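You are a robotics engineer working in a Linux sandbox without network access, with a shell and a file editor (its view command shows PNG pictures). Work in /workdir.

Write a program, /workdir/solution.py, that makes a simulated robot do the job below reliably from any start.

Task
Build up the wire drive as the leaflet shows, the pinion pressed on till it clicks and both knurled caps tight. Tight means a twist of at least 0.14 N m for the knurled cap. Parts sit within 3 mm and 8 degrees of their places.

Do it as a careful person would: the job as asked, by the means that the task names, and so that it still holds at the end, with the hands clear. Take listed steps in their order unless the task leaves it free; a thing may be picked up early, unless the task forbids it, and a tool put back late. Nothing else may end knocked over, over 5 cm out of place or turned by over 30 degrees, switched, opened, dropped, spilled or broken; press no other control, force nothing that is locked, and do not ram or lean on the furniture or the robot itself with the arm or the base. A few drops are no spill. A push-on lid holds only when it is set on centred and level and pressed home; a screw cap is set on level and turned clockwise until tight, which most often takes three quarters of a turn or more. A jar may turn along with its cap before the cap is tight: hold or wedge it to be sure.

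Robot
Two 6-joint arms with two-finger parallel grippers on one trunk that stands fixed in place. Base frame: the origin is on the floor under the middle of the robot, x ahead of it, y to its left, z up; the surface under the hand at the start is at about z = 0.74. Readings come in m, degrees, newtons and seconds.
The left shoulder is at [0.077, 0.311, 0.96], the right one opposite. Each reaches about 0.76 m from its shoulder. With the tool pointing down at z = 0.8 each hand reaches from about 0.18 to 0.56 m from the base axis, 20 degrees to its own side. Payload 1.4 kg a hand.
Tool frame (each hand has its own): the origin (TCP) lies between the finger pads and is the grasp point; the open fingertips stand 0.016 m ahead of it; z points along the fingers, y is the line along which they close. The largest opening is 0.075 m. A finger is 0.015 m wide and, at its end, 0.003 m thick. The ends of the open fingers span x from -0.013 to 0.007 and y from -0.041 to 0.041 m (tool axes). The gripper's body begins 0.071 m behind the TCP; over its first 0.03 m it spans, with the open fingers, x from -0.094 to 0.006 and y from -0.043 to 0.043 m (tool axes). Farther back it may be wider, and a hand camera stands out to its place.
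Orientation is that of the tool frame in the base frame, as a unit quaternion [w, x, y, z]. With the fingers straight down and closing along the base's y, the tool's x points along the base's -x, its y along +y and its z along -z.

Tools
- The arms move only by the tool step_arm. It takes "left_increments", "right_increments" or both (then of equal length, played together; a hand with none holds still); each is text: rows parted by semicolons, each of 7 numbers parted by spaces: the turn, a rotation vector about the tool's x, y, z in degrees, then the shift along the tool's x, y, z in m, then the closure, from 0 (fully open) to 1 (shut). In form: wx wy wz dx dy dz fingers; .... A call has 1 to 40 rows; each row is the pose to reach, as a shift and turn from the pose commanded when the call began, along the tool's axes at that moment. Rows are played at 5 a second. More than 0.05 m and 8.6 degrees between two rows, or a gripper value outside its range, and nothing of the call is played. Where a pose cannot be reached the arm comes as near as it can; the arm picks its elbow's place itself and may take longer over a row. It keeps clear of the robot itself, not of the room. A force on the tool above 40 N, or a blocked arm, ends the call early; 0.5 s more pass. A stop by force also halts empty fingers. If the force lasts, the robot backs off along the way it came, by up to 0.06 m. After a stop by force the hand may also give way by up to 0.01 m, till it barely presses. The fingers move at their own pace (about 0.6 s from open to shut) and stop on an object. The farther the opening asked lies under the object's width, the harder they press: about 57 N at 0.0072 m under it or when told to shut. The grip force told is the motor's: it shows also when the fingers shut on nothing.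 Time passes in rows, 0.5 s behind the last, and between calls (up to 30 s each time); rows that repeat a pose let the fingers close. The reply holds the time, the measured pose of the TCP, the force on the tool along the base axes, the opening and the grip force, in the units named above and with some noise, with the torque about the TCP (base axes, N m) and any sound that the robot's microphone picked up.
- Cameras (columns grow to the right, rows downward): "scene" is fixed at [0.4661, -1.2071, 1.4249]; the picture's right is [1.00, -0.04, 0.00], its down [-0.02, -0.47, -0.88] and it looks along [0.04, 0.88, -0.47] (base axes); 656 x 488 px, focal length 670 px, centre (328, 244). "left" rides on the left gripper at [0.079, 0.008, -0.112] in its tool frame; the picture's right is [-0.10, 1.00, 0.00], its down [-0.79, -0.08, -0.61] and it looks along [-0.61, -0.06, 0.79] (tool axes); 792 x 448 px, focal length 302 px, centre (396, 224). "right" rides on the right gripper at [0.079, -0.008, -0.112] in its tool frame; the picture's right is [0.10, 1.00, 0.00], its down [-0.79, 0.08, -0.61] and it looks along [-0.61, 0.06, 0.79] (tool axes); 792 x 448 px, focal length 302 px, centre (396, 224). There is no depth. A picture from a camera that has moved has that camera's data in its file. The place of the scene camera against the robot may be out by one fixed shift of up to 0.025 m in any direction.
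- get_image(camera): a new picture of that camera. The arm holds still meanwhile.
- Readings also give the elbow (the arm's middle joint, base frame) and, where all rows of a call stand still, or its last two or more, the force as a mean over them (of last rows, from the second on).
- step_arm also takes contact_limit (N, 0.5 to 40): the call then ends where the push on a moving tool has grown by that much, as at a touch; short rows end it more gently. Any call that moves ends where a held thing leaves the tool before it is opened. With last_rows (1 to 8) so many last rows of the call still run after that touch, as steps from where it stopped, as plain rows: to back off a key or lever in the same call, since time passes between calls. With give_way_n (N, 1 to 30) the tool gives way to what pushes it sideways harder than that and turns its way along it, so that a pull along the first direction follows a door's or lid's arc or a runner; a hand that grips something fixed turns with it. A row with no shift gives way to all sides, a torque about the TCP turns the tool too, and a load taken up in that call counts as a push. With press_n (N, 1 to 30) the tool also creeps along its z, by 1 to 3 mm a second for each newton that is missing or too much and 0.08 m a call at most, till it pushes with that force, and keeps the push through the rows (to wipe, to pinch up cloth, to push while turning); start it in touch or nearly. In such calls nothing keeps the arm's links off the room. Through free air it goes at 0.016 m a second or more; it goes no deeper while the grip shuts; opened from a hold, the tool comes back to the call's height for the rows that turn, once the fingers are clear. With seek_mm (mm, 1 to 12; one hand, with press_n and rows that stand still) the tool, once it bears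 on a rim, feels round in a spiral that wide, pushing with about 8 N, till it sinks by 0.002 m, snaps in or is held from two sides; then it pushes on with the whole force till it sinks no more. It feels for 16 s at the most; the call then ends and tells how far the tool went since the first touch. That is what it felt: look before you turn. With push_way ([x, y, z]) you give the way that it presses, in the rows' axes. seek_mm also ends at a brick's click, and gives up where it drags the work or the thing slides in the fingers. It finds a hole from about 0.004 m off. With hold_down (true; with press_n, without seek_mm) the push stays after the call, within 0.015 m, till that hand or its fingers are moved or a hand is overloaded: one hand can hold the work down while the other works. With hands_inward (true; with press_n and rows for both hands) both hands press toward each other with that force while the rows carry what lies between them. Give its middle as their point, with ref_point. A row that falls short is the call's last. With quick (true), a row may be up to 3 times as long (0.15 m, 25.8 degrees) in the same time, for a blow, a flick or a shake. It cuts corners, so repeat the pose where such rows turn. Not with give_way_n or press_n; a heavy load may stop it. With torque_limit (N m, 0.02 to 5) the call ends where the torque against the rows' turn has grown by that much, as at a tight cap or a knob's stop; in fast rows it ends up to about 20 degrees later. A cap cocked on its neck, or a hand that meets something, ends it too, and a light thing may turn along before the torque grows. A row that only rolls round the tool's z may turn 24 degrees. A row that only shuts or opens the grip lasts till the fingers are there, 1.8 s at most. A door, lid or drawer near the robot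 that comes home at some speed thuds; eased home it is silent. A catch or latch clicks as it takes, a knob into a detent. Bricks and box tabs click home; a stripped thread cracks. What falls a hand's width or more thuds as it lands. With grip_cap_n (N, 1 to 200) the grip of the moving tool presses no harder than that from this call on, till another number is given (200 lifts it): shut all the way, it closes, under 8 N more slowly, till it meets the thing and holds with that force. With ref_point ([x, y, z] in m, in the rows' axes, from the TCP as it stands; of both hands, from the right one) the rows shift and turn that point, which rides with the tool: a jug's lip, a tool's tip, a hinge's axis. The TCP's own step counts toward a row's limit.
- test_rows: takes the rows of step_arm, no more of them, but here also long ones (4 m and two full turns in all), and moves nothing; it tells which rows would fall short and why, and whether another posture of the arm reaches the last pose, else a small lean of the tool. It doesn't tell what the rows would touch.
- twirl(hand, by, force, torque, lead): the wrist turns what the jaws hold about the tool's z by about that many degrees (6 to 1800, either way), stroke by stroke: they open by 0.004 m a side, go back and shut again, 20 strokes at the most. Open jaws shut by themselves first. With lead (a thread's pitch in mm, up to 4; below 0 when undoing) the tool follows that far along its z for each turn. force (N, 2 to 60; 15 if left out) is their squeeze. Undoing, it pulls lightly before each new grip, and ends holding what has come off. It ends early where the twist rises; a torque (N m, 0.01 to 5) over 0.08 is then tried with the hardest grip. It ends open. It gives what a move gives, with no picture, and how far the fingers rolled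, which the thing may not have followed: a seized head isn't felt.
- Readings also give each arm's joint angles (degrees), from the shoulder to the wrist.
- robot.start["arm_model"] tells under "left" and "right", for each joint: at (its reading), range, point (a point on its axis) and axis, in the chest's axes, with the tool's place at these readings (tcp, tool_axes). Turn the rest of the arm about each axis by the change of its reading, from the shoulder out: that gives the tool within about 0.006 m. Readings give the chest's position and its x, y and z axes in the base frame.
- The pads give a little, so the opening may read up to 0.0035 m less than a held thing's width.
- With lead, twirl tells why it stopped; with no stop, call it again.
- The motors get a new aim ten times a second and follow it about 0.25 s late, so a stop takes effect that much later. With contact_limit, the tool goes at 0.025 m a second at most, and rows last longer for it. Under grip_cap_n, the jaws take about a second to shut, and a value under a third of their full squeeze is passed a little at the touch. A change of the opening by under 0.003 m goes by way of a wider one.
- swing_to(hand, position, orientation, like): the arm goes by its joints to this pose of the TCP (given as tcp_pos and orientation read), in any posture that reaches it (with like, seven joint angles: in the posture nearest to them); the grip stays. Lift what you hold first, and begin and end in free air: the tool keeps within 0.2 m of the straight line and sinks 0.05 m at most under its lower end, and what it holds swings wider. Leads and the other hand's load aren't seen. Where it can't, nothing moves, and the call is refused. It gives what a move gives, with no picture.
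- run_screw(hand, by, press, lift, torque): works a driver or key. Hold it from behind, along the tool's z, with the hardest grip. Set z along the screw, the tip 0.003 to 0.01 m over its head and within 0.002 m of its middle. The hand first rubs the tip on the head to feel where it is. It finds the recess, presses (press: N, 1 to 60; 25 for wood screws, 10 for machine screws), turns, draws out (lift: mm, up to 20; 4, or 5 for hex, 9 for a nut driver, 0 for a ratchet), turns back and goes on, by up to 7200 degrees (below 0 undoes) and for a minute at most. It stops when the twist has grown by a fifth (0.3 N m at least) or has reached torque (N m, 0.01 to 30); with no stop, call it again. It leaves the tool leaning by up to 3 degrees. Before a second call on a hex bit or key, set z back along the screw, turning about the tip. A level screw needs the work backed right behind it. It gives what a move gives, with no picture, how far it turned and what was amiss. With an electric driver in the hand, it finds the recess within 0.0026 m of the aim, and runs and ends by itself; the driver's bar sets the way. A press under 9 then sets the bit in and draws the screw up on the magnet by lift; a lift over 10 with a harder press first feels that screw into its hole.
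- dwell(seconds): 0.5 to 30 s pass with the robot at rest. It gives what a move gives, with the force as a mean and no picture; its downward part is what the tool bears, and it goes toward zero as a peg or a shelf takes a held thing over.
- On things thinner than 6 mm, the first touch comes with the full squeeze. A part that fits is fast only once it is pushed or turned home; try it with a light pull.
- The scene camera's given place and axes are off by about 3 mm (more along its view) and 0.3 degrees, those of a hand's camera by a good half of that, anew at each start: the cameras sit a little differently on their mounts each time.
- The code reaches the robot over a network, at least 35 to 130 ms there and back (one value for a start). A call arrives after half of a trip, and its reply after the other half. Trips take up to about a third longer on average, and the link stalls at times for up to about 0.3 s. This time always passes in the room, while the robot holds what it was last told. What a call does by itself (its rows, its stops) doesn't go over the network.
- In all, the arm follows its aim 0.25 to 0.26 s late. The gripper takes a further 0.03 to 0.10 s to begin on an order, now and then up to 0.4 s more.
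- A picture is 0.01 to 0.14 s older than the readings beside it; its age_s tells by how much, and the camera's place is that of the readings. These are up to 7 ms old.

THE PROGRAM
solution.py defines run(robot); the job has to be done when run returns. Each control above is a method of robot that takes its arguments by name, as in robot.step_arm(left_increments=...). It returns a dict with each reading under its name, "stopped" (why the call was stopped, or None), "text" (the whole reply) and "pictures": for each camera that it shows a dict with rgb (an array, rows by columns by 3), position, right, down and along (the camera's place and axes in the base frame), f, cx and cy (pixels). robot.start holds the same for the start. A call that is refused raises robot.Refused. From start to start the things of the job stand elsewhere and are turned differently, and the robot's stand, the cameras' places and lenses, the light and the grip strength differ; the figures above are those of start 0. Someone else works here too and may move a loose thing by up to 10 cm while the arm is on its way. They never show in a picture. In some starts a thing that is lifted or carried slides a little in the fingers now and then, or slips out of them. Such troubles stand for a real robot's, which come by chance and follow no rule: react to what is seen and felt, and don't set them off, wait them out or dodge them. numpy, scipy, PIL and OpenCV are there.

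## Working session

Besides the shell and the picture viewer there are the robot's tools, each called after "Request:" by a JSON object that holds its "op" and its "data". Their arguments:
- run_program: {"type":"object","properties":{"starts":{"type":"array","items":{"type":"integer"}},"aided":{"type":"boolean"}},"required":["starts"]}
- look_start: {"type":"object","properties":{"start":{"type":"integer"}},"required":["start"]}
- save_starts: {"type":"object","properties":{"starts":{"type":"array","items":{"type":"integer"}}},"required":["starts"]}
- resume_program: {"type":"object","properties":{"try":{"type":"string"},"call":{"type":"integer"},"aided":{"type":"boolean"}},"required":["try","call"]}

Start 0 reads:
time_s: 0.0
left_tcp_pos: [0.2611, 0.4623, 1.0006]
left_orientation: [0.0, -0.002, 1.0, 0.004]
left_force: [0.0, -0.2, 0.2]
left_wrist_torque: [0.0, 0.02, 0.02]
left_finger_gap: 0.0752
left_grasp_force: 0.0
left_joint angles: [-33.4, 4.7, 0.0, 95.1, 80.1, 90.3, -33.2]
left_elbow: [0.0935, 0.3225, 1.223]
right_tcp_pos: [0.2622, -0.4639, 1.001]
right_orientation: [0.0, 0.002, 1.0, -0.004]
right_force: [1.0, -0.6, 0.3]
right_wrist_torque: [0.01, 0.01, 0.01]
right_finger_gap: 0.075
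right_grasp_force: 0.1
right_joint angles: [-33.4, 5.0, 0.0, 94.6, 80.1, 90.4, -33.2]
right_elbow: [0.0979, -0.3213, 1.2225]
chest position: [0.0001, 0.0, 0.96]
chest axes: [[1.0, -0.0002, 0.0], [0.0002, 1.0, 0.0], [0.0, 0.0, 1.0]]
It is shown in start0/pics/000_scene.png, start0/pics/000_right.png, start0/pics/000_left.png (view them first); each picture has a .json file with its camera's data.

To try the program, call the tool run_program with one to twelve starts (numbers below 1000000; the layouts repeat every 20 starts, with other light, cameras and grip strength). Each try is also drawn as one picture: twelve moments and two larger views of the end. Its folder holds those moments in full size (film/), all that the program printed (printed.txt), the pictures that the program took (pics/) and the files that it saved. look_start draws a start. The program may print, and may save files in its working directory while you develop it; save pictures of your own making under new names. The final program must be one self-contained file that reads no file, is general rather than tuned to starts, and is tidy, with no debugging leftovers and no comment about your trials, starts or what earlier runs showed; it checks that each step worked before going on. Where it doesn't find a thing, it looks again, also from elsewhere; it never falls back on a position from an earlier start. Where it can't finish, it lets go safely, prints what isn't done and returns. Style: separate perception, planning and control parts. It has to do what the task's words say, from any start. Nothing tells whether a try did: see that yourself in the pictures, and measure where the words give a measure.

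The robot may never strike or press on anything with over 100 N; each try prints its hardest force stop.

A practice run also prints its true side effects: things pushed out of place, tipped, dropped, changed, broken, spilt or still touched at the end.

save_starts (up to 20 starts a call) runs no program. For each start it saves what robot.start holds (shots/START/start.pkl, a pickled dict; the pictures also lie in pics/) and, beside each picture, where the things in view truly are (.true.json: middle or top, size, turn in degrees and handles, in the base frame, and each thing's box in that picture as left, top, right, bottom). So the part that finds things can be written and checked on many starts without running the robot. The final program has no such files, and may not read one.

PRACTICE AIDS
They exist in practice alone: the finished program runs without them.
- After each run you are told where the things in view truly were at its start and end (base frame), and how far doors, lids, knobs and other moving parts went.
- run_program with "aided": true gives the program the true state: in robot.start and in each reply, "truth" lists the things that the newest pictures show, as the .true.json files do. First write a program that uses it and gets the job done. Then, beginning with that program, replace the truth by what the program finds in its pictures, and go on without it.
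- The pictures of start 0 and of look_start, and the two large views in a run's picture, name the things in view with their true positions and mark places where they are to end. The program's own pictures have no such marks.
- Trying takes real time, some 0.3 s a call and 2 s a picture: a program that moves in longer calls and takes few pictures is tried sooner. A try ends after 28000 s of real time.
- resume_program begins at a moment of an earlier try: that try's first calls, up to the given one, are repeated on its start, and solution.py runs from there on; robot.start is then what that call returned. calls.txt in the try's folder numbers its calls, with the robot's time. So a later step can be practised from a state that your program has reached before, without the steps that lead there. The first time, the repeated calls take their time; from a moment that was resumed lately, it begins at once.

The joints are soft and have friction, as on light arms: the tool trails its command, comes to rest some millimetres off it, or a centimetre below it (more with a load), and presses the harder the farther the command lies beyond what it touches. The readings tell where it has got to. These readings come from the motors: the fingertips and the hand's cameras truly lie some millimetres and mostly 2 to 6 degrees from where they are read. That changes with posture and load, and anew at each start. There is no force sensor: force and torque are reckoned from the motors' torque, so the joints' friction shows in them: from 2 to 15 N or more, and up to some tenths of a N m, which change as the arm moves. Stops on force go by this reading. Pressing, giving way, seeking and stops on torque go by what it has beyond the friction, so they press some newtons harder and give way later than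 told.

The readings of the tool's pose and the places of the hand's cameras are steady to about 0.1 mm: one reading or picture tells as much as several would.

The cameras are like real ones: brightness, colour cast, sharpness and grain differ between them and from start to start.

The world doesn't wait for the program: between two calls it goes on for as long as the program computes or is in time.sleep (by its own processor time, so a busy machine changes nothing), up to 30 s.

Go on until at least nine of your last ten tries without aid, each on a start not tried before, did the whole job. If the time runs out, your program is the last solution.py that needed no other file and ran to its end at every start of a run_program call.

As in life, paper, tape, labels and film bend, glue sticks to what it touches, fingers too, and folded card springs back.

```bash
cd /workdir; ls -laR . | head -50; cat start0/pics/*.json; nproc; free -g; python3 -V; pip list 2>/dev/null
```

```text
.:
total 16
drwxr-xr-x  4 agent agent 4096 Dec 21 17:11 .
drwxr-xr-x 22 root  root  4096 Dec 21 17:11 ..
drwxr-xr-x  2 agent agent 4096 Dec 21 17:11 pics
drwxr-xr-x  3 agent agent 4096 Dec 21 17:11 start0

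./pics:
total 8
drwxr-xr-x 2 agent agent 4096 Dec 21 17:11 .
drwxr-xr-x 4 agent agent 4096 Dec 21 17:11 ..

./start0:
total 12
drwxr-xr-x 3 agent agent 4096 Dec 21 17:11 .
drwxr-xr-x 4 agent agent 4096 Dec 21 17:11 ..
drwxr-xr-x 2 agent agent 4096 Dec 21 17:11 pics

./start0/pics:
total 1252
drwxr-xr-x 2 agent agent   4096 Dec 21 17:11 .
drwxr-xr-x 3 agent agent   4096 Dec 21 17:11 ..
-rw-r--r-- 1 agent agent    199 Jan  1  1970 000_left.json
-rw-r--r-- 1 agent agent 411336 Jan  1  1970 000_left.png
-rw-r--r-- 1 agent agent    200 Jan  1  1970 000_right.json
-rw-r--r-- 1 agent agent 417093 Jan  1  1970 000_right.png
-rw-r--r-- 1 agent agent    198 Jan  1  1970 000_scene.json
-rw-r--r-- 1 agent agent 429031 Jan  1  1970 000_scene.png
{"position": [0.1817, 0.4681, 1.1129], "right": [0.0948, 0.9955, 0.0069], "down": [0.7867, -0.0791, 0.6123], "along": [0.6101, -0.0526, -0.7906], "f": 301.7, "cx": 396.0, "cy": 224.0, "age_s": 0.036}{"position": [0.1827, -0.4704, 1.1135], "right": [-0.0934, 0.9956, -0.0086], "down": [0.7873, 0.0792, 0.6114], "along": [0.6094, 0.0504, -0.7913], "f": 301.7, "cx": 396.0, "cy": 224.0, "age_s": 0.041}{"position": [0.4661, -1.2071, 1.4249], "right": [0.9992, -0.0399, 0.0], "down": [-0.0187, -0.468, -0.8836], "along": [0.0352, 0.8829, -0.4683], "f": 670.4, "cx": 328.0, "cy": 244.0, "age_s": 0.113}2
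               total        used        free      shared  buff/cache   available
Mem:               3           0           3           0           0           3
Swap:              0           0           0
Python 3.13.15
```

View /workdir/start0/pics/000_scene.png

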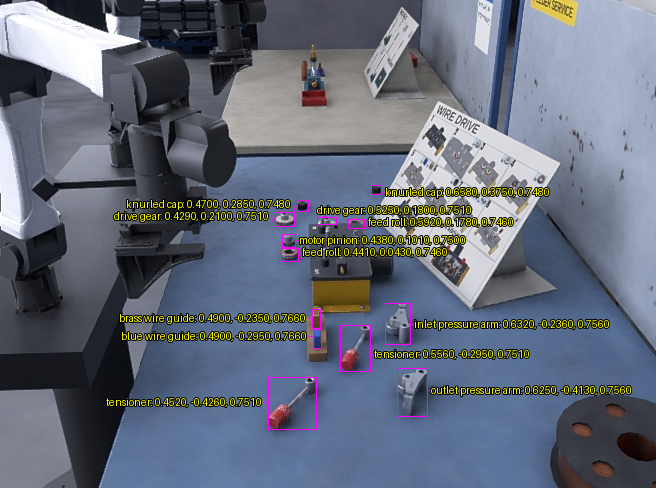

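View /workdir/start0/pics/000_right.png

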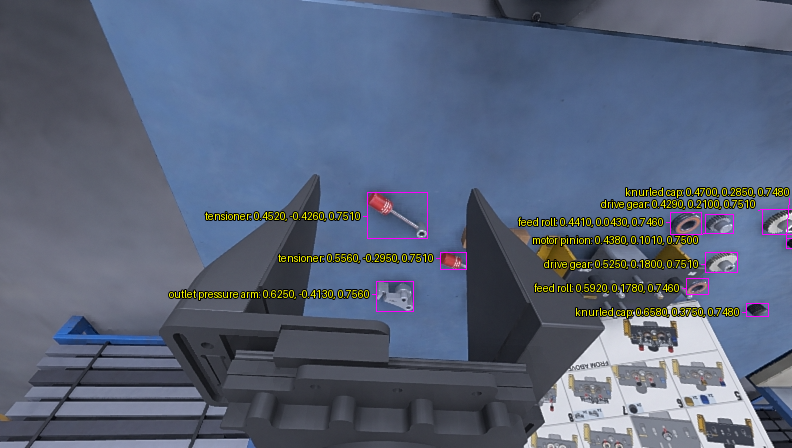

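View /workdir/start0/pics/000_left.png

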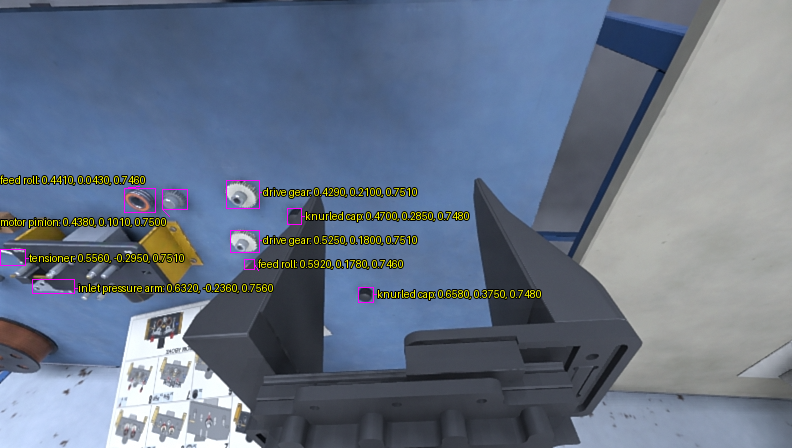

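Request:
{"op": "save_starts", "data": {"starts": [0,1,2,3,4,5,6,7,8,9,10,11,12,13,14,15,16,17,18,19]}}

```text
shots/0: start.pkl, pics/000_scene.true.json, pics/000_right.true.json, pics/000_left.true.json
shots/1: start.pkl, pics/000_scene.true.json, pics/000_right.true.json, pics/000_left.true.json
shots/2: start.pkl, pics/000_scene.true.json, pics/000_right.true.json, pics/000_left.true.json
shots/3: start.pkl, pics/000_scene.true.json, pics/000_right.true.json, pics/000_left.true.json
shots/4: start.pkl, pics/000_scene.true.json, pics/000_right.true.json, pics/000_left.true.json
shots/5: start.pkl, pics/000_scene.true.json, pics/000_right.true.json, pics/000_left.true.json
shots/6: start.pkl, pics/000_scene.true.json, pics/000_right.true.json, pics/000_left.true.json
shots/7: start.pkl, pics/000_scene.true.json, pics/000_right.true.json, pics/000_left.true.json
shots/8: start.pkl, pics/000_scene.true.json, pics/000_right.true.json, pics/000_left.true.json
shots/9: start.pkl, pics/000_scene.true.json, pics/000_right.true.json, pics/000_left.true.json
shots/10: start.pkl, pics/000_scene.true.json, pics/000_right.true.json, pics/000_left.true.json
shots/11: start.pkl, pics/000_scene.true.json, pics/000_right.true.json, pics/000_left.true.json
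shots/12: start.pkl, pics/000_scene.true.json, pics/000_right.true.json, pics/000_left.true.json
shots/13: start.pkl, pics/000_scene.true.json, pics/000_right.true.json, pics/000_left.true.json
shots/14: start.pkl, pics/000_scene.true.json, pics/000_right.true.json, pics/000_left.true.json
shots/15: start.pkl, pics/000_scene.true.json, pics/000_right.true.json, pics/000_left.true.json
shots/16: start.pkl, pics/000_scene.true.json, pics/000_right.true.json, pics/000_left.true.json
shots/17: start.pkl, pics/000_scene.true.json, pics/000_right.true.json, pics/000_left.true.json
shots/18: start.pkl, pics/000_scene.true.json, pics/000_right.true.json, pics/000_left.true.json
shots/19: start.pkl, pics/000_scene.true.json, pics/000_right.true.json, pics/000_left.true.json
```

Request:
{"op": "look_start", "data": {"start": 1}}

```text
time_s: 0.0
left_tcp_pos: [0.2543, 0.4696, 1.0019]
left_orientation: [0.001, -0.002, 1.0, 0.005]
left_force: [0.6, -0.1, -0.4]
left_wrist_torque: [-0.01, -0.01, 0.0]
left_finger_gap: 0.0751
left_grasp_force: 0.0
left_joint angles: [-35.3, 4.3, 0.0, 95.2, 80.2, 90.3, -35.0]
left_elbow: [0.0963, 0.3214, 1.2242]
right_tcp_pos: [0.2657, -0.4524, 1.0012]
right_orientation: [-0.001, 0.003, 1.0, -0.005]
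right_force: [-0.1, 0.2, -0.8]
right_wrist_torque: [-0.05, 0.02, 0.02]
right_finger_gap: 0.0749
right_grasp_force: 0.1
right_joint angles: [-31.1, 4.4, 0.0, 95.3, 80.1, 90.6, -30.8]
right_elbow: [0.0939, -0.3239, 1.2232]
chest position: [0.0001, -0.0, 0.9601]
chest axes: [[1.0, 0.0, 0.0], [0.0, 1.0, 0.0], [0.0, 0.0, 1.0]]
pictures: runs/002_start1/pics/000_scene.png, runs/002_start1/pics/000_right.png, runs/002_start1/pics/000_left.png
```

View /workdir/runs/002_start1/pics/000_scene.png

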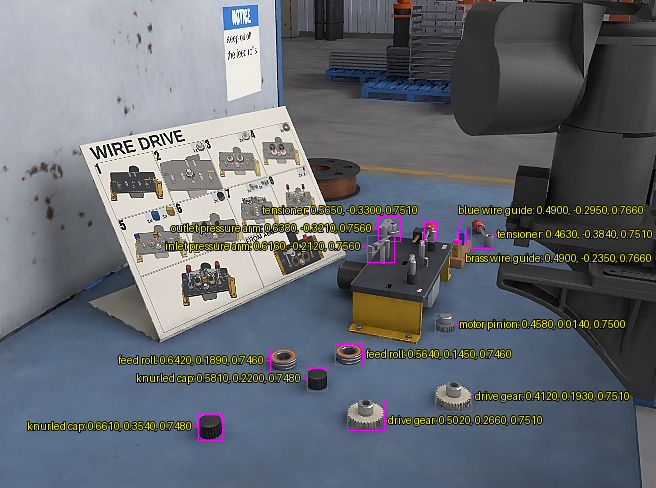

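```bash
cd /workdir; mkdir -p v; cat > mont.py <<'E'
import pickle,numpy as np,cv2,json
for g in range(4):
    ims=[]
    for s in range(g*6,min(20,g*6+6)):
        d=pickle.load(open(f'shots/{s}/start.pkl','rb'))
        im=d['pictures']['scene']['rgb'][:,:,::-1].copy()
        print(s,im.shape,d['pictures']['scene']['position'],d['pictures']['scene']['f'],d['pictures']['left']['f'],d['pictures']['left']['rgb'].shape,d['left_tcp_pos'],d['chest position'])
        im=cv2.resize(im,(656,488))
        cv2.putText(im,str(s),(5,25),0,1,(0,255,255),2)
        ims.append(im)
    while len(ims)<6: ims.append(np.zeros_like(ims[0]))
    cv2.imwrite(f'v/m{g}.png',np.vstack([np.hstack(ims[:3]),np.hstack(ims[3:])]))
E
python3 mont.py
python3 - <<'E'
import json,collections
R=collections.defaultdict(list)
for s in range(20):
    seen={}
    for c in ['scene','left','right']:
        for t in json.load(open(f'/workdir/shots/{s}/pics/000_{c}.true.json'))['things']:
            seen[(t['name'],tuple(t['centre']))]=t
    print(s,len(seen),' | '.join(f"{k[0][:3]}{k[0].split()[-1][:3]} {t['centre'][0]:.2f},{t['centre'][1]:.2f},{t['yaw']:.0f}" for k,t in sorted(seen.items())))
E
```

```text
0 (488, 656, 3) [ 0.4661 -1.2071  1.4249] 670.4 301.7 (448, 792, 3) [0.2611, 0.4623, 1.0006] [0.0001, 0.0, 0.96]
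1 (488, 656, 3) [0.2983 0.9051 1.2313] 670.4 301.7 (448, 792, 3) [0.2543, 0.4696, 1.0019] [0.0001, -0.0, 0.9601]
2 (488, 656, 3) [0.2421 1.2682 1.1387] 670.4 301.7 (448, 792, 3) [0.2591, 0.4657, 1.0012] [-0.0001, 0.0, 0.9599]
3 (488, 656, 3) [0.0135 1.1756 1.1717] 670.4 301.7 (448, 792, 3) [0.2624, 0.4552, 0.9984] [0.0001, 0.0001, 0.9598]
4 (488, 656, 3) [ 0.0245 -0.8474  1.1087] 670.4 301.7 (448, 792, 3) [0.2626, 0.4634, 1.0006] [0.0001, -0.0002, 0.9601]
5 (488, 656, 3) [-0.7753 -0.9593  1.5523] 670.4 301.7 (448, 792, 3) [0.2669, 0.4553, 1.0001] [-0.0002, -0.0001, 0.9599]
6 (488, 656, 3) [ 0.4957 -0.9276  1.0926] 580.9 301.7 (448, 792, 3) [0.2627, 0.4608, 1.0011] [0.0001, -0.0001, 0.9602]
7 (488, 656, 3) [-0.1182 -0.6601  1.258 ] 590.1 301.7 (448, 792, 3) [0.2609, 0.4643, 1.0014] [0.0001, 0.0003, 0.9601]
8 (488, 656, 3) [0.045  0.8211 1.076 ] 670.4 301.7 (448, 792, 3) [0.262, 0.4565, 1.0005] [0.0001, 0.0002, 0.9601]
9 (488, 656, 3) [ 0.2559 -0.9207  1.1679] 610.3 301.7 (448, 792, 3) [0.2619, 0.4646, 1.0007] [0.0001, 0.0001, 0.9601]
10 (488, 656, 3) [0.3457 0.8886 1.1631] 573.1 301.7 (448, 792, 3) [0.2976, 0.1521, 1.002] [0.0, -0.0, 0.96]
11 (488, 656, 3) [0.0828 0.7736 1.1162] 613.7 301.7 (448, 792, 3) [0.3013, 0.144, 1.0021] [-0.0001, 0.0, 0.9599]
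12 (488, 656, 3) [-0.05   -0.7575  1.1405] 587.4 301.7 (448, 792, 3) [0.2559, 0.4627, 1.003] [0.0, -0.0001, 0.9599]
13 (488, 656, 3) [ 0.0723 -0.0424  2.1942] 670.4 301.7 (448, 792, 3) [0.2618, 0.4572, 1.0004] [-0.0, -0.0001, 0.96]
14 (488, 656, 3) [-0.0674 -0.7407  1.2198] 611.5 301.7 (448, 792, 3) [0.2625, 0.4601, 1.0006] [0.0, -0.0, 0.96]
15 (488, 656, 3) [0.3642 1.2146 1.3822] 670.4 301.7 (448, 792, 3) [0.268, 0.4551, 1.0018] [0.0002, -0.0001, 0.9602]
16 (488, 656, 3) [-0.08    1.0198  1.3627] 670.4 301.7 (448, 792, 3) [0.2917, 0.162, 1.0018] [-0.0001, 0.0001, 0.9601]
17 (488, 656, 3) [ 0.2334 -0.9199  1.1088] 617.6 301.7 (448, 792, 3) [0.2646, 0.4575, 1.0009] [-0.0001, 0.0, 0.9601]
18 (488, 656, 3) [ 0.3557 -0.9251  1.2405] 559.9 301.7 (448, 792, 3) [0.2673, 0.4557, 1.002] [0.0001, 0.0, 0.96]
19 (488, 656, 3) [-0.1063 -0.7505  1.2822] 578.1 301.7 (448, 792, 3) [0.2652, 0.4538, 1.0319] [-0.0001, -0.0001, 0.9599]
0 13 blugui 0.49,-0.29,-90 | bragui 0.49,-0.23,-90 | drigea 0.43,0.21,-58 | drigea 0.53,0.18,-112 | feerol 0.44,0.04,-86 | feerol 0.59,0.18,-76 | inlarm 0.63,-0.24,-100 | knucap 0.47,0.28,-114 | knucap 0.66,0.38,-64 | motpin 0.44,0.10,-95 | outarm 0.62,-0.41,-111 | tenten 0.45,-0.43,146 | tenten 0.56,-0.29,156
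1 13 blugui 0.49,-0.29,-90 | bragui 0.49,-0.23,-90 | drigea 0.41,0.19,-112 | drigea 0.50,0.27,-124 | feerol 0.56,0.14,-94 | feerol 0.64,0.19,-92 | inlarm 0.62,-0.21,-116 | knucap 0.58,0.22,-75 | knucap 0.66,0.35,-99 | motpin 0.46,0.01,-67 | outarm 0.64,-0.32,-77 | tenten 0.46,-0.38,-157 | tenten 0.56,-0.33,-176
2 12 blugui 0.49,-0.29,-90 | bragui 0.49,-0.23,-90 | drigea 0.47,0.22,-60 | drigea 0.47,0.30,-99 | feerol 0.55,0.12,-77 | feerol 0.61,0.21,-89 | knucap 0.51,0.36,-72 | knucap 0.54,0.30,-95 | motpin 0.44,0.12,-124 | outarm 0.70,-0.31,-93 | tenten 0.49,-0.46,170 | tenten 0.60,-0.43,158
3 13 blugui 0.49,-0.29,-90 | bragui 0.49,-0.23,-90 | drigea 0.39,0.18,-107 | drigea 0.55,0.12,-81 | feerol 0.57,0.22,-107 | feerol 0.63,0.13,-82 | inlarm 0.57,-0.27,-77 | knucap 0.47,0.24,-96 | knucap 0.55,0.30,-94 | motpin 0.43,0.12,-95 | outarm 0.71,-0.34,-70 | tenten 0.42,-0.29,-152 | tenten 0.56,-0.39,165
4 13 blugui 0.49,-0.29,-90 | bragui 0.49,-0.23,-90 | drigea 0.44,0.28,-82 | drigea 0.49,0.22,-115 | feerol 0.56,0.15,-97 | feerol 0.67,0.16,-78 | inlarm 0.63,-0.14,-92 | knucap 0.50,0.28,-105 | knucap 0.57,0.29,-112 | motpin 0.42,0.14,-121 | outarm 0.58,-0.29,-74 | tenten 0.46,-0.41,-177 | tenten 0.61,-0.42,-179
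5 13 blugui 0.49,-0.29,-90 | bragui 0.49,-0.23,-90 | drigea 0.38,0.17,-104 | drigea 0.51,0.29,-106 | feerol 0.46,0.00,-59 | feerol 0.64,0.23,-54 | inlarm 0.57,-0.25,-83 | knucap 0.54,0.20,-65 | knucap 0.71,0.30,-121 | motpin 0.61,0.03,-116 | outarm 0.60,-0.40,-86 | tenten 0.44,-0.38,175 | tenten 0.51,-0.41,161
6 13 blugui 0.49,-0.29,-90 | bragui 0.49,-0.23,-90 | drigea 0.41,0.22,-70 | drigea 0.45,0.29,-74 | feerol 0.44,0.07,-88 | feerol 0.65,0.19,-76 | inlarm 0.70,-0.21,-90 | knucap 0.57,0.31,-103 | knucap 0.58,0.21,-128 | motpin 0.47,0.14,-129 | outarm 0.58,-0.27,-65 | tenten 0.47,-0.39,-171 | tenten 0.57,-0.41,165
7 13 blugui 0.49,-0.29,-90 | bragui 0.49,-0.23,-90 | drigea 0.36,0.18,-54 | drigea 0.44,0.25,-64 | feerol 0.56,0.14,-96 | feerol 0.58,0.22,-78 | inlarm 0.60,-0.24,-96 | knucap 0.66,0.34,-121 | knucap 0.69,0.27,-92 | motpin 0.41,0.12,-98 | outarm 0.71,-0.33,-88 | tenten 0.38,-0.36,-161 | tenten 0.51,-0.41,149
8 13 blugui 0.49,-0.29,-90 | bragui 0.49,-0.23,-90 | drigea 0.45,0.29,-68 | drigea 0.56,0.17,-108 | feerol 0.43,0.01,-84 | feerol 0.63,0.25,-80 | inlarm 0.70,-0.26,-117 | knucap 0.46,0.36,-98 | knucap 0.58,0.27,-79 | motpin 0.44,0.11,-126 | outarm 0.60,-0.29,-128 | tenten 0.35,-0.27,-146 | tenten 0.46,-0.40,176
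9 13 blugui 0.49,-0.29,-90 | bragui 0.49,-0.23,-90 | drigea 0.40,0.24,-124 | drigea 0.41,0.13,-96 | feerol 0.55,0.12,-80 | feerol 0.58,0.18,-93 | inlarm 0.62,-0.23,-78 | knucap 0.54,0.35,-75 | knucap 0.64,0.31,-56 | motpin 0.49,0.15,-53 | outarm 0.62,-0.39,-81 | tenten 0.40,-0.31,155 | tenten 0.50,-0.41,-163
10 13 blugui 0.49,-0.29,-90 | bragui 0.49,-0.23,-90 | drigea 0.43,0.09,-93 | drigea 0.43,0.32,-76 | feerol 0.62,0.08,-66 | feerol 0.64,0.20,-93 | inlarm 0.69,-0.23,-116 | knucap 0.49,0.37,-73 | knucap 0.51,0.28,-117 | motpin 0.57,0.18,-102 | outarm 0.67,-0.40,-76 | tenten 0.41,-0.40,151 | tenten 0.50,-0.39,-171
11 13 blugui 0.49,-0.29,-90 | bragui 0.49,-0.23,-90 | drigea 0.37,0.14,-100 | drigea 0.56,0.22,-88 | feerol 0.56,0.13,-92 | feerol 0.66,0.23,-62 | inlarm 0.59,-0.27,-102 | knucap 0.51,0.39,-119 | knucap 0.51,0.28,-61 | motpin 0.48,0.12,-107 | outarm 0.64,-0.40,-116 | tenten 0.42,-0.37,172 | tenten 0.57,-0.45,-176
12 13 blugui 0.49,-0.29,-90 | bragui 0.49,-0.23,-90 | drigea 0.41,0.09,-118 | drigea 0.47,0.24,-110 | feerol 0.57,0.13,-75 | feerol 0.65,0.22,-110 | inlarm 0.64,-0.18,-81 | knucap 0.57,0.23,-87 | knucap 0.70,0.31,-127 | motpin 0.48,0.14,-63 | outarm 0.63,-0.38,-55 | tenten 0.36,-0.39,-155 | tenten 0.44,-0.32,175
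13 13 blugui 0.49,-0.29,-90 | bragui 0.49,-0.23,-90 | drigea 0.39,0.27,-102 | drigea 0.41,0.20,-76 | feerol 0.62,0.13,-97 | feerol 0.62,0.19,-85 | inlarm 0.59,-0.27,-72 | knucap 0.49,0.21,-55 | knucap 0.58,0.31,-87 | motpin 0.44,0.08,-114 | outarm 0.74,-0.37,-120 | tenten 0.36,-0.29,168 | tenten 0.51,-0.45,-147
14 13 blugui 0.49,-0.29,-90 | bragui 0.49,-0.23,-90 | drigea 0.40,0.17,-63 | drigea 0.51,0.27,-71 | feerol 0.44,0.07,-111 | feerol 0.56,0.17,-123 | inlarm 0.57,-0.25,-82 | knucap 0.47,0.37,-71 | knucap 0.69,0.26,-89 | motpin 0.50,0.15,-77 | outarm 0.60,-0.38,-83 | tenten 0.40,-0.31,168 | tenten 0.52,-0.44,165
15 13 blugui 0.49,-0.29,-90 | bragui 0.49,-0.23,-90 | drigea 0.41,0.24,-64 | drigea 0.55,0.18,-80 | feerol 0.44,0.09,-109 | feerol 0.65,0.23,-122 | inlarm 0.65,-0.16,-95 | knucap 0.50,0.28,-125 | knucap 0.55,0.25,-82 | motpin 0.46,0.14,-100 | outarm 0.61,-0.27,-104 | tenten 0.41,-0.37,151 | tenten 0.53,-0.42,175
16 13 blugui 0.49,-0.29,-90 | bragui 0.49,-0.23,-90 | drigea 0.38,0.21,-109 | drigea 0.48,0.28,-90 | feerol 0.57,0.23,-90 | feerol 0.58,0.14,-76 | inlarm 0.65,-0.26,-95 | knucap 0.47,0.22,-130 | knucap 0.58,0.38,-119 | motpin 0.46,0.13,-77 | outarm 0.68,-0.38,-66 | tenten 0.41,-0.41,-154 | tenten 0.52,-0.39,166
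17 12 blugui 0.49,-0.29,-90 | bragui 0.49,-0.23,-90 | drigea 0.45,0.13,-96 | drigea 0.54,0.17,-71 | feerol 0.67,0.23,-87 | inlarm 0.57,-0.27,-117 | knucap 0.48,0.21,-95 | knucap 0.53,0.38,-72 | motpin 0.38,0.04,-94 | outarm 0.60,-0.38,-82 | tenten 0.39,-0.37,158 | tenten 0.54,-0.44,169
18 13 blugui 0.49,-0.29,-90 | bragui 0.49,-0.23,-90 | drigea 0.42,0.10,-104 | drigea 0.52,0.20,-54 | feerol 0.60,0.15,-119 | feerol 0.66,0.20,-99 | inlarm 0.60,-0.26,-79 | knucap 0.47,0.28,-116 | knucap 0.60,0.21,-104 | motpin 0.40,0.02,-88 | outarm 0.72,-0.37,-103 | tenten 0.43,-0.29,-166 | tenten 0.54,-0.44,-168
19 13 blugui 0.49,-0.29,-90 | bragui 0.49,-0.23,-90 | drigea 0.37,0.18,-121 | drigea 0.46,0.13,-69 | feerol 0.46,0.02,-119 | feerol 0.61,0.19,-88 | inlarm 0.61,-0.26,-77 | knucap 0.45,0.20,-80 | knucap 0.55,0.39,-73 | motpin 0.61,0.02,-85 | outarm 0.68,-0.39,-82 | tenten 0.42,-0.34,-179 | tenten 0.50,-0.39,179
```

View /workdir/v/m0.png

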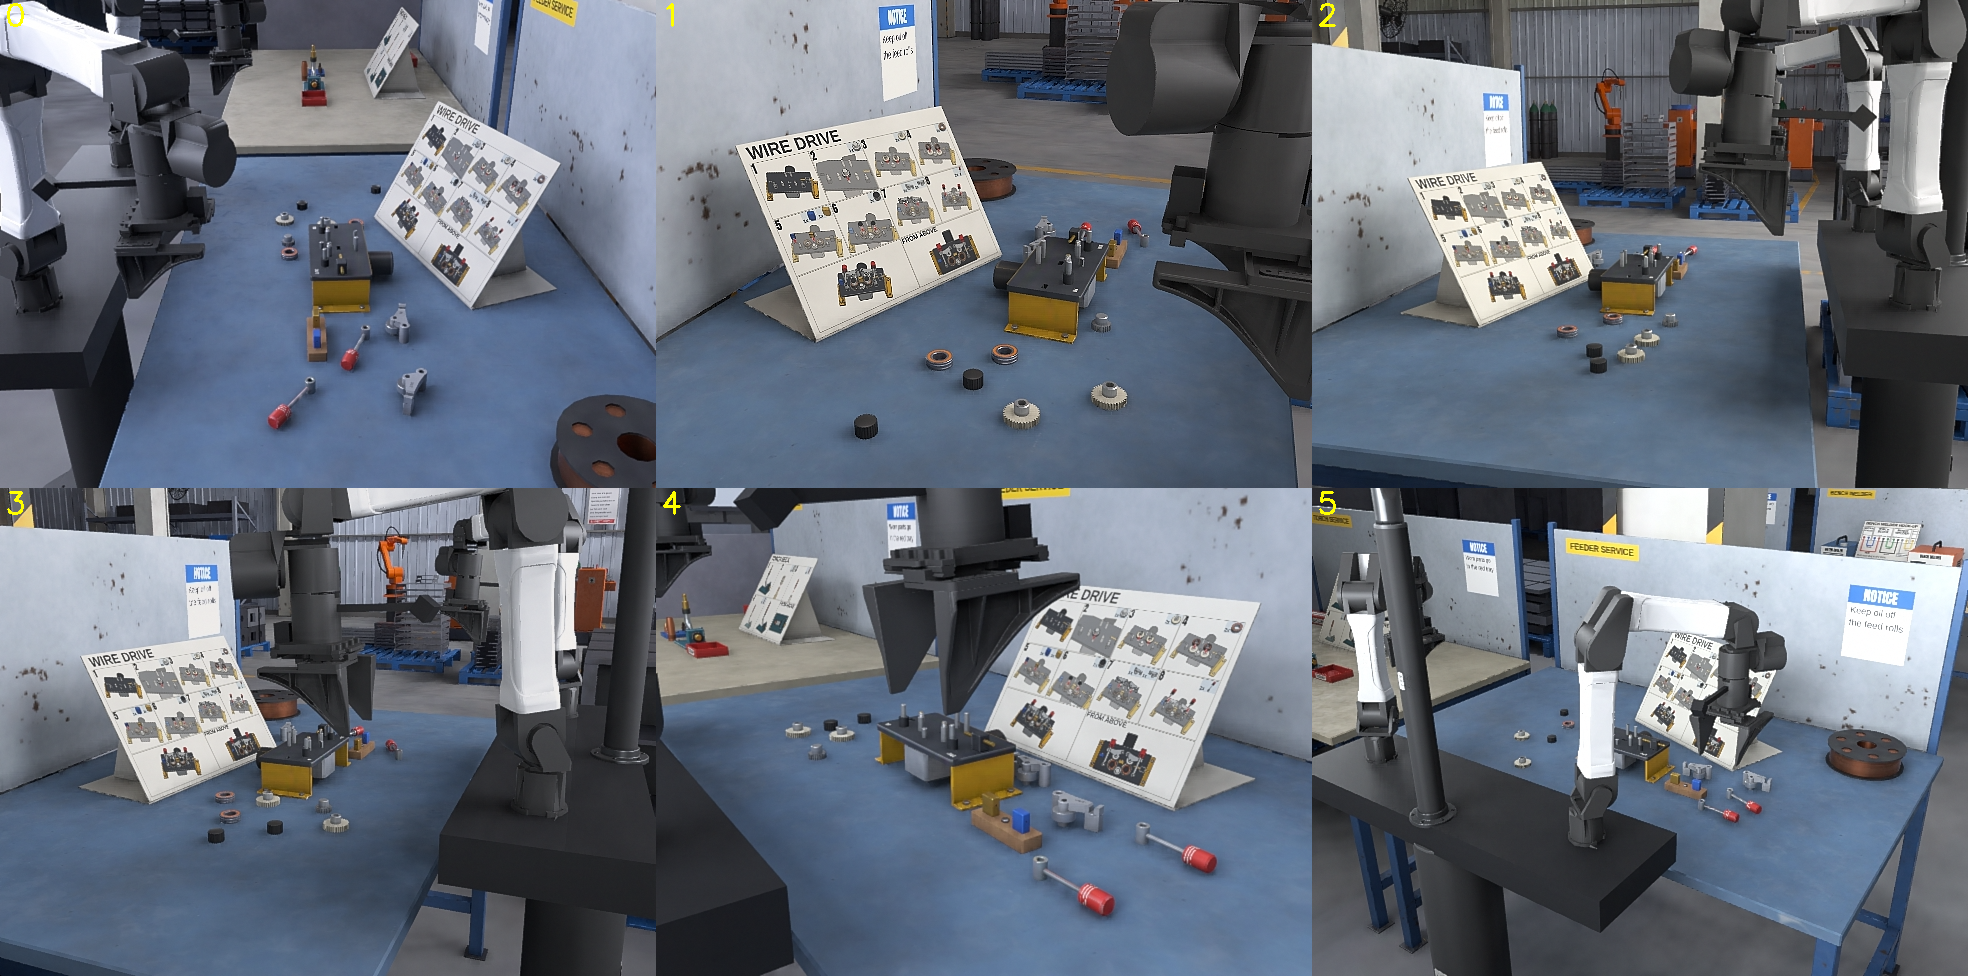

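```bash
cd /workdir; cat > kin.py <<'E'
import numpy as np
from scipy.spatial.transform import Rotation as Rot
def rv(v): return Rot.from_rotvec(v).as_matrix()
def q2R(q): return Rot.from_quat([q[1],q[2],q[3],q[0]]).as_matrix()
def R2q(R):
    q=Rot.from_matrix(R).as_quat(); return [q[3],q[0],q[1],q[2]]
DOWN=np.diag([-1.,1,-1])
def tool(yaw=0,tilt=0,roll=0):
    return rv([0,0,np.radians(yaw)])@rv([0,-np.radians(tilt),0])@DOWN@rv([0,0,np.radians(roll)])
class Kin:
    def __init__(s,start,hand):
        m=start['arm_model'][hand]; idx=[0,1,3,4,5,6]
        s.at=np.array(m['at'])[idx]; s.ax=np.array(m['axis'])[idx]; s.ax/=np.linalg.norm(s.ax,axis=1)[:,None]
        c=np.array(start['chest position'])
        s.pt=np.array(m['point'])[idx]+c; s.rng=np.array(m['range'])[idx]
        s.tcp=np.array(m['tcp'])+c; s.R0=Rot.from_matrix(np.array(m['tool_axes']).T).as_matrix()
    def fk(s,q,full=False):
        R=np.eye(3);t=np.zeros(3);A=[];P=[]
        for i in range(6):
            A.append(R@s.ax[i]);P.append(R@s.pt[i]+t)
            Ri=rv(s.ax[i]*np.radians(q[i]-s.at[i]))
            t=t+R@(s.pt[i]-Ri@s.pt[i]);R=R@Ri
        p=R@s.tcp+t
        if full: return p,R@s.R0,np.array(A),np.array(P)
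        return p,R@s.R0
    def ik(s,p,R,q0=None,it=60):
        q=np.array(s.at if q0 is None else q0,float)
        for _ in range(it):
            pp,RR,A,P=s.fk(q,True)
            e=np.r_[p-pp,0.2*Rot.from_matrix(R@RR.T).as_rotvec()]
            if np.linalg.norm(e)<1e-5:break
            J=np.vstack([np.cross(A,pp-P).T,0.2*A.T])
            d=np.degrees(J.T@np.linalg.solve(J@J.T+1e-4*np.eye(6),e))
            d*=min(1,20/np.abs(d).max())
            q=np.clip(q+d,s.rng[:,0],s.rng[:,1])
        return q,np.linalg.norm(e)
E
cat > t1.py <<'E'
from kin import *
import pickle
st=pickle.load(open('shots/0/start.pkl','rb'))
for h,sg in(('left',1),('right',-1)):
    K=Kin(st,h)
    for z in (0.75,0.82,0.86,0.9):
      for tilt in (0,10,20,30,40,50,60):
        r=0.3;q=None
        while True:
            qq,e=K.ik(np.array([0.06+r,sg*0.3,z]),tool(0,tilt),q)
            if e>5e-4:break
            q=qq;r+=0.005
        print(h,z,tilt,round(r-0.005,3),np.round(q) if q is not None else None)
    break
E
python3 t1.py
```

```text
left 0.75 0 0.49 [-0. 82. 22. 75. 90. -0.]
left 0.75 10 0.53 [-0. 80. 27. 63. 90. -0.]
left 0.75 20 0.575 [-0. 83. 22. 56. 90. -0.]
left 0.75 30 0.615 [-0. 82. 26. 42. 90. -0.]
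left 0.75 40 0.655 [-0. 85. 24. 31. 90. -0.]
left 0.75 50 0.69 [-0. 88. 23. 19. 90. -0.]
left 0.75 60 0.295 None
left 0.82 0 0.48 [-0. 73. 25. 82. 90. -0.]
left 0.82 10 0.52 [-0. 71. 28. 71. 90. -0.]
left 0.82 20 0.565 [-0. 74. 24. 62. 90. -0.]
left 0.82 30 0.61 [-0. 78. 18. 54. 90. -0.]
left 0.82 40 0.65 [-0. 77. 24. 39. 90. -0.]
left 0.82 50 0.69 [-0. 85. 14. 32. 90. -0.]
left 0.82 60 0.72 [-0. 83. 24. 13. 90. -0.]
left 0.86 0 0.47 [-0. 68. 26. 86. 90. -0.]
left 0.86 10 0.51 [-0. 67. 28. 75. 90. -0.]
left 0.86 20 0.555 [-0. 69. 25. 66. 90. -0.]
left 0.86 30 0.6 [-0. 71. 23. 56. 90. -0.]
left 0.86 40 0.645 [-0. 77. 14. 49. 90. -0.]
left 0.86 50 0.685 [-0. 80. 14. 36. 90. -0.]
left 0.86 60 0.715 [-0. 76. 28. 15. 90. -0.]
left 0.9 0 0.45 [-0. 59. 35. 86. 90. -0.]
left 0.9 10 0.5 [-0. 66. 20. 84. 90. -0.]
left 0.9 20 0.545 [-0. 70. 14. 77. 90. -0.]
left 0.9 30 0.59 [-0. 71. 14. 65. 90. -0.]
left 0.9 40 0.63 [-0. 66. 28. 46. 90. -0.]
left 0.9 50 0.675 [-0. 72. 21. 37. 90. -0.]
left 0.9 60 0.71 [-0. 73. 26. 21. 90. -0.]
```

View /workdir/v/m1.png

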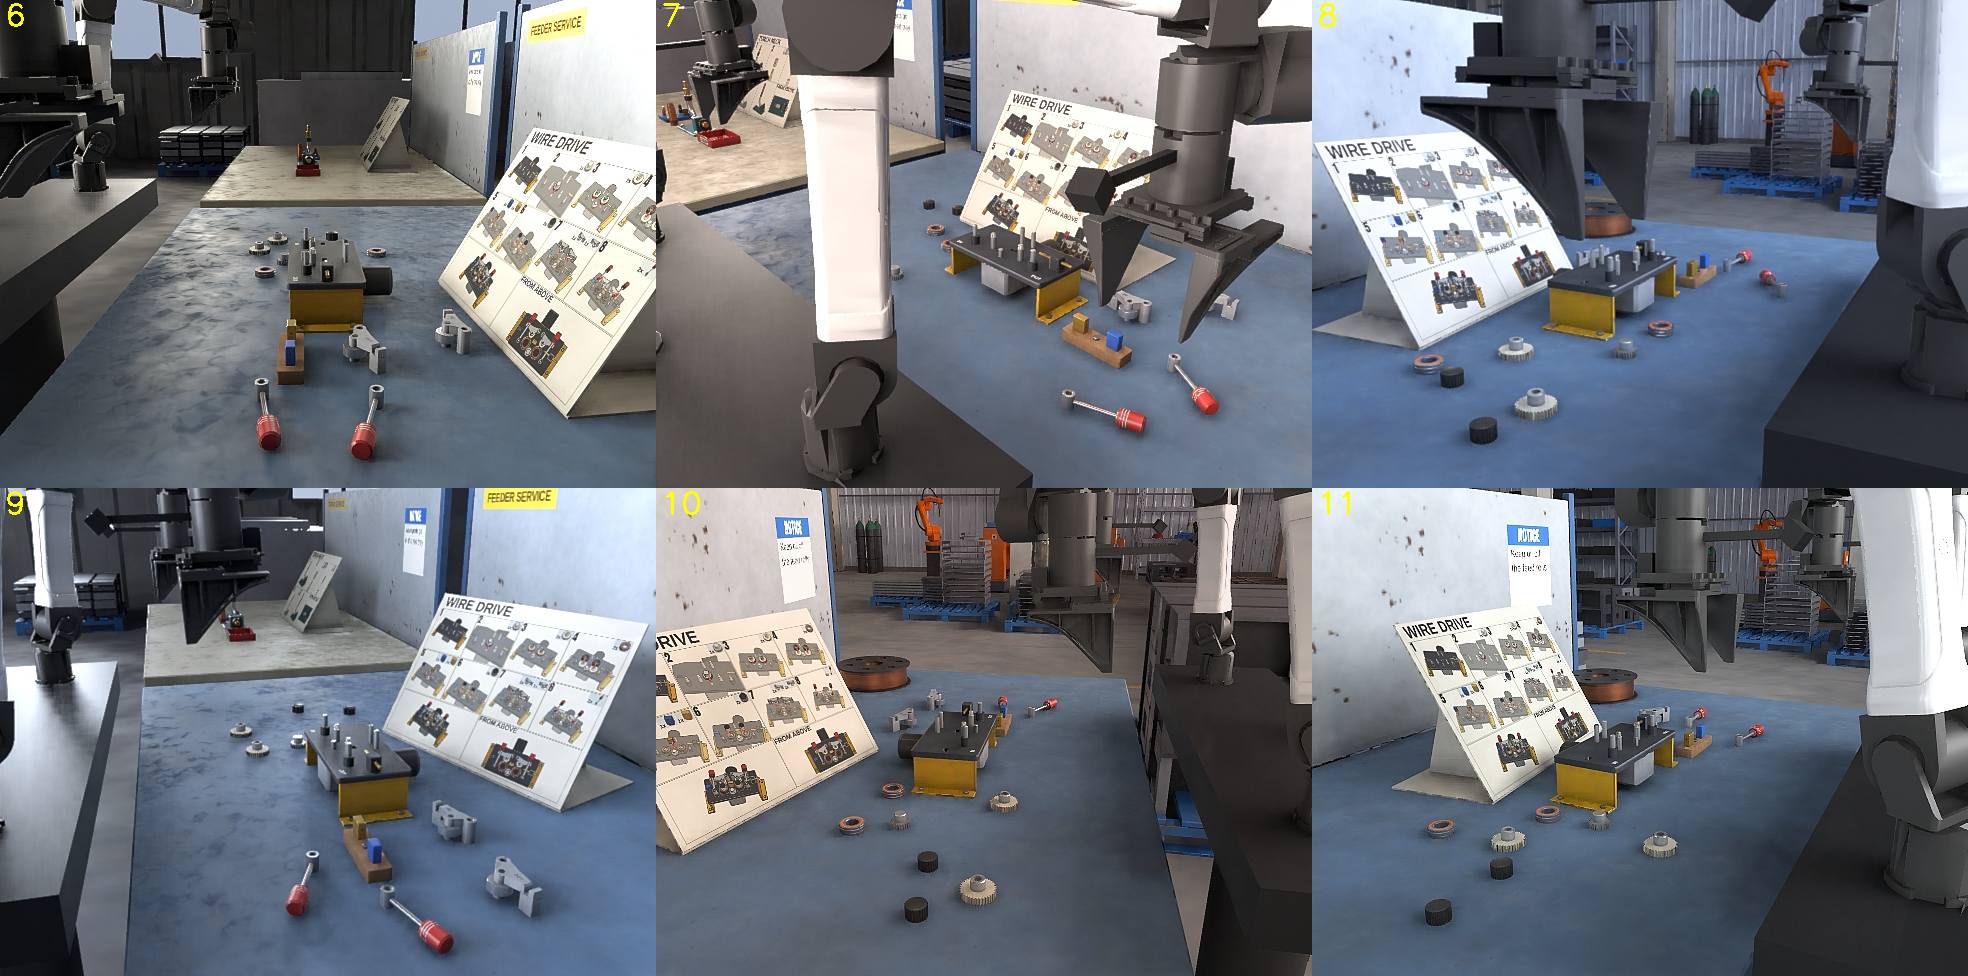

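```bash
cd /workdir; cat > base.py <<'E'
import sys,os,pickle,time
sys.path.insert(0,'/workdir')
from kin import *
import cv2
class Arm:
    def __init__(s,robot,hand):
        s.r=robot;s.h=hand;s.last=robot.start
        s.p,s.R=s.read(); s.g=0.0
    def read(s):
        return np.array(s.last[s.h+'_tcp_pos']),q2R(s.last[s.h+'_orientation'])
    def q(s):
        return np.array(s.last[s.h+'_joint angles'])[[0,1,3,4,5,6]]
    def rows(s,poses,g=None):
        out=[]
        for p,R in poses:
            w=np.degrees(Rot.from_matrix(s.R.T@R).as_rotvec());d=s.R.T@(p-s.p)
            out.append(' '.join(f'{x:.5f}' for x in (*w,*d,s.g if g is None else g)))
        return ';'.join(out)
    def go(s,p,R=None,g=None,step=0.03,ang=7,hold=0,**kw):
        p=np.array(p,float);R=s.R if R is None else R
        if g is not None:s.g=g
        w=Rot.from_matrix(s.R.T@R).as_rotvec()
        n=max(1,int(np.ceil(max(np.linalg.norm(p-s.p)/step,np.degrees(np.linalg.norm(w))/ang))))
        P=[(s.p+(p-s.p)*k/n,s.R@rv(w*k/n)) for k in range(1,n+1)]+[(p,R)]*hold
        for i in range(0,len(P),40):
            s.last=s.r.step_arm(**{s.h+'_increments':s.rows(P[i:i+40])},**kw)
            s.p,s.R=P[i:i+40][-1]
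            if s.last['stopped']:
                print('STOP',s.last['stopped']);s.p,s.R=s.read();break
        pp,RR=s.read()
        print(s.h,'t',s.last['time_s'],'cmd',np.round(p,4),'err mm',np.round((pp-p)*1e3,1),'deg',np.round(np.degrees(Rot.from_matrix(RR@R.T).as_rotvec()),1),'F',s.last[s.h+'_force'],'q',s.q())
        return s.last
    def pic(s,name=None,cam=None):
        r=s.r.get_image(camera=cam or s.h)
        if name: pickle.dump(r,open(name+'.pkl','wb'))
        return r
E
cat > solution.py <<'E'
import sys
sys.path.insert(0,'/workdir')
import os
print(os.getcwd(),os.listdir('.'))
from base import *
def run(robot):
    A=Arm(robot,'right')
    r=A.go([0.45,-0.2,0.98],tool(25,10));print(r['text']);print(r.keys())
    r=A.pic('a0');print(r['text']);print(r.keys())
    for i,(p,R) in enumerate([([0.48,-0.1,0.90],tool(10,15)),([0.52,-0.08,0.87],tool(0,25)),([0.66,-0.12,0.92],tool(10,45)),([0.68,-0.2,0.92],tool(0,45)),([0.68,-0.04,0.92],tool(10,50)),([0.66,-0.12,0.86],tool(0,45)),([0.5,-0.2,0.95],tool(20,20))]):
        A.go(p,R);A.pic(f'b{i}')
E
```

```text
(no output)
```

Request:
{"op": "run_program", "data": {"starts": [0], "aided": true}}

```text
start 0: the program ran to its end; ended at 15 s after 16 calls; force stops 0; side effects: none; picture: runs/003_start0/film.png
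truly, at the start (base frame, m): brass wire guide middle [0.49, -0.235, 0.766], turned -90.0 degrees; blue wire guide middle [0.49, -0.295, 0.766], turned -90.0 degrees; drive gear middle [0.429, 0.21, 0.751], turned -58.0 degrees; feed roll middle [0.441, 0.043, 0.746], turned -86.0 degrees; inlet pressure arm middle [0.632, -0.236, 0.756], turned -100.0 degrees; tensioner middle [0.452, -0.426, 0.751], turned 146.0 degrees; drive gear middle [0.525, 0.18, 0.751], turned -112.0 degrees; feed roll middle [0.592, 0.178, 0.746], turned -76.0 degrees; outlet pressure arm middle [0.625, -0.413, 0.756], turned -111.0 degrees; tensioner middle [0.556, -0.295, 0.751], turned 156.0 degrees; motor pinion middle [0.438, 0.101, 0.75], turned -95.0 degrees; knurled cap middle [0.47, 0.285, 0.748], turned -114.0 degrees; knurled cap middle [0.658, 0.375, 0.748], turned -64.0 degrees
truly, at the end (base frame, m): brass wire guide middle [0.49, -0.235, 0.766], turned -90.0 degrees; blue wire guide middle [0.49, -0.295, 0.766], turned -90.0 degrees; drive gear middle [0.429, 0.21, 0.751], turned -58.0 degrees; feed roll middle [0.441, 0.043, 0.746], turned -86.0 degrees; inlet pressure arm middle [0.632, -0.236, 0.756], turned -100.0 degrees; tensioner middle [0.452, -0.426, 0.751], turned 146.0 degrees; drive gear middle [0.525, 0.18, 0.751], turned -112.0 degrees; feed roll middle [0.592, 0.178, 0.746], turned -76.0 degrees; outlet pressure arm middle [0.625, -0.413, 0.756], turned -111.0 degrees; tensioner middle [0.556, -0.295, 0.751], turned 156.0 degrees; motor pinion middle [0.438, 0.101, 0.75], turned -95.0 degrees; knurled cap middle [0.47, 0.285, 0.748], turned -114.0 degrees; knurled cap middle [0.658, 0.375, 0.748], turned -64.0 degrees; leaflet middle [0.797, 0.052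, 0.873], turned -71.0 degrees
/workdir/runs/003_start0 ['.link', 'solution.py', 'printed.txt', 'pics']
right t 2.9 cmd [ 0.45 -0.2   0.98] err mm [-0.4  0.3  0.8] deg [ 0.  -0.2  0.3] F [-2.7, -1.0, -1.0] q [ 14.8  30.4  64.8  74.7  88.2 -10.3]
time_s: 2.9
left_tcp_pos: [0.261, 0.4623, 1.0006]
left_orientation: [0.0, -0.002, 1.0, 0.004]
left_force: [-0.5, -0.3, -0.6]
left_wrist_torque: [0.02, 0.02, 0.01]
left_finger_gap: 0.0752
left_grasp_force: 0.0
left_joint angles: [-33.4, 4.7, 0.0, 95.0, 80.0, 90.3, -33.2]
left_elbow: [0.0935, 0.3225, 1.223]
right_tcp_pos: [0.4496, -0.1997, 0.9808]
right_orientation: [0.087, -0.218, 0.972, 0.019]
right_force: [-2.7, -1.0, -1.0]
right_wrist_torque: [0.0, -0.03, 0.0]
right_finger_gap: 0.075
right_grasp_force: 0.1
right_joint angles: [14.8, 30.4, 0.0, 64.8, 74.7, 88.2, -10.3]
right_elbow: [0.2084, -0.2596, 1.1896]
right joints allow a turn about the tool's z of: [130.0, -110.0]
chest position: [0.0001, 0.0, 0.96]
chest axes: [[1.0, 0.0, 0.0], [0.0, 1.0, 0.0], [0.0, 0.0, 1.0]]
dict_keys(['stopped', 'text', 'time_s', 'left_tcp_pos', 'left_orientation', 'left_force', 'left_wrist_torque', 'left_finger_gap', 'left_grasp_force', 'left_joint angles', 'left_elbow', 'right_tcp_pos', 'right_orientation', 'right_force', 'right_wrist_torque', 'right_finger_gap', 'right_grasp_force', 'right_joint angles', 'right_elbow', "right joints allow a turn about the tool's z of", 'chest position', 'chest axes', 'truth', 'pictures'])
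taken
dict_keys(['stopped', 'text', 'taken', 'truth', 'pictures'])
right t 4.6 cmd [ 0.48 -0.1   0.9 ] err mm [-1.9  1.2 -0.3] deg [-0.1  0.2  0.3] F [-3.0, -0.5, 0.2] q [25.7 41.3 65.9 58.5 94.  14.9]
right t 5.9 cmd [ 0.52 -0.08  0.87] err mm [-0.8  1.2  2.4] deg [0.2 0.2 0.6] F [0.1, -0.9, -0.1] q [ 27.2  44.4  68.2  44.8 100.7  24.5]
right t 7.8 cmd [ 0.66 -0.12  0.92] err mm [-1.2  1.1  1.3] deg [-0.2 -0.  -0. ] F [1.0, 0.5, 0.5] q [18.  54.8 46.6 33.8 95.7  5.6]
right t 9.3 cmd [ 0.68 -0.2   0.92] err mm [0.  0.9 1.3] deg [-0.  -0.2  0.4] F [-5.2, -0.9, -0.9] q [10.7 55.8 44.8 34.6 97.4  7.3]
right t 11.3 cmd [ 0.68 -0.04  0.92] err mm [-1.9 -7.8  1.1] deg [ 0.3 -0.3 -0.3] F [-1.5, -1.5, 0.5] q [ 24.3  70.8  18.7  41.  100.9   9.5]
right t 12.7 cmd [ 0.66 -0.12  0.86] err mm [-3.1 -8.5 -2.4] deg [-0.2  0.4 -0.2] F [3.5, 2.4, -0.3] q [ 18.6  56.8  56.8  23.4 103.2  13.6]
right t 14.8 cmd [ 0.5  -0.2   0.95] err mm [-2.6 -7.8 -1.8] deg [ 0.1  0.2 -0.7] F [-0.1, 0.1, -0.6] q [11.6 30.7 72.6 57.1 87.2 -7.3]
```

```bash
cd /workdir; ls runs/003_start0 runs/003_start0/pics; cat runs/003_start0/calls.txt
```

```text
runs/003_start0:
a0.pkl
b0.pkl
b1.pkl
b2.pkl
b3.pkl
b4.pkl
b5.pkl
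b6.pkl
calls.txt
film
film.png
pics
printed.txt
solution.py

runs/003_start0/pics:
000_left.json
000_left.png
000_right.json
000_right.png
000_scene.json
000_scene.png
002_right.json
002_right.png
004_right.json
004_right.png
007_right.json
007_right.png
009_right.json
009_right.png
011_right.json
011_right.png
014_right.json
014_right.png
016_right.json
016_right.png
018_right.json
018_right.png
1 2.9 s step_arm
2 3.0 s get_image
3 4.6 s step_arm
4 4.7 s get_image
5 5.9 s step_arm
6 6.0 s get_image
7 7.8 s step_arm
8 7.8 s get_image
9 9.3 s step_arm
10 9.3 s get_image
11 11.3 s step_arm
12 11.3 s get_image
13 12.7 s step_arm
14 12.8 s get_image
15 14.8 s step_arm
16 14.9 s get_image
```

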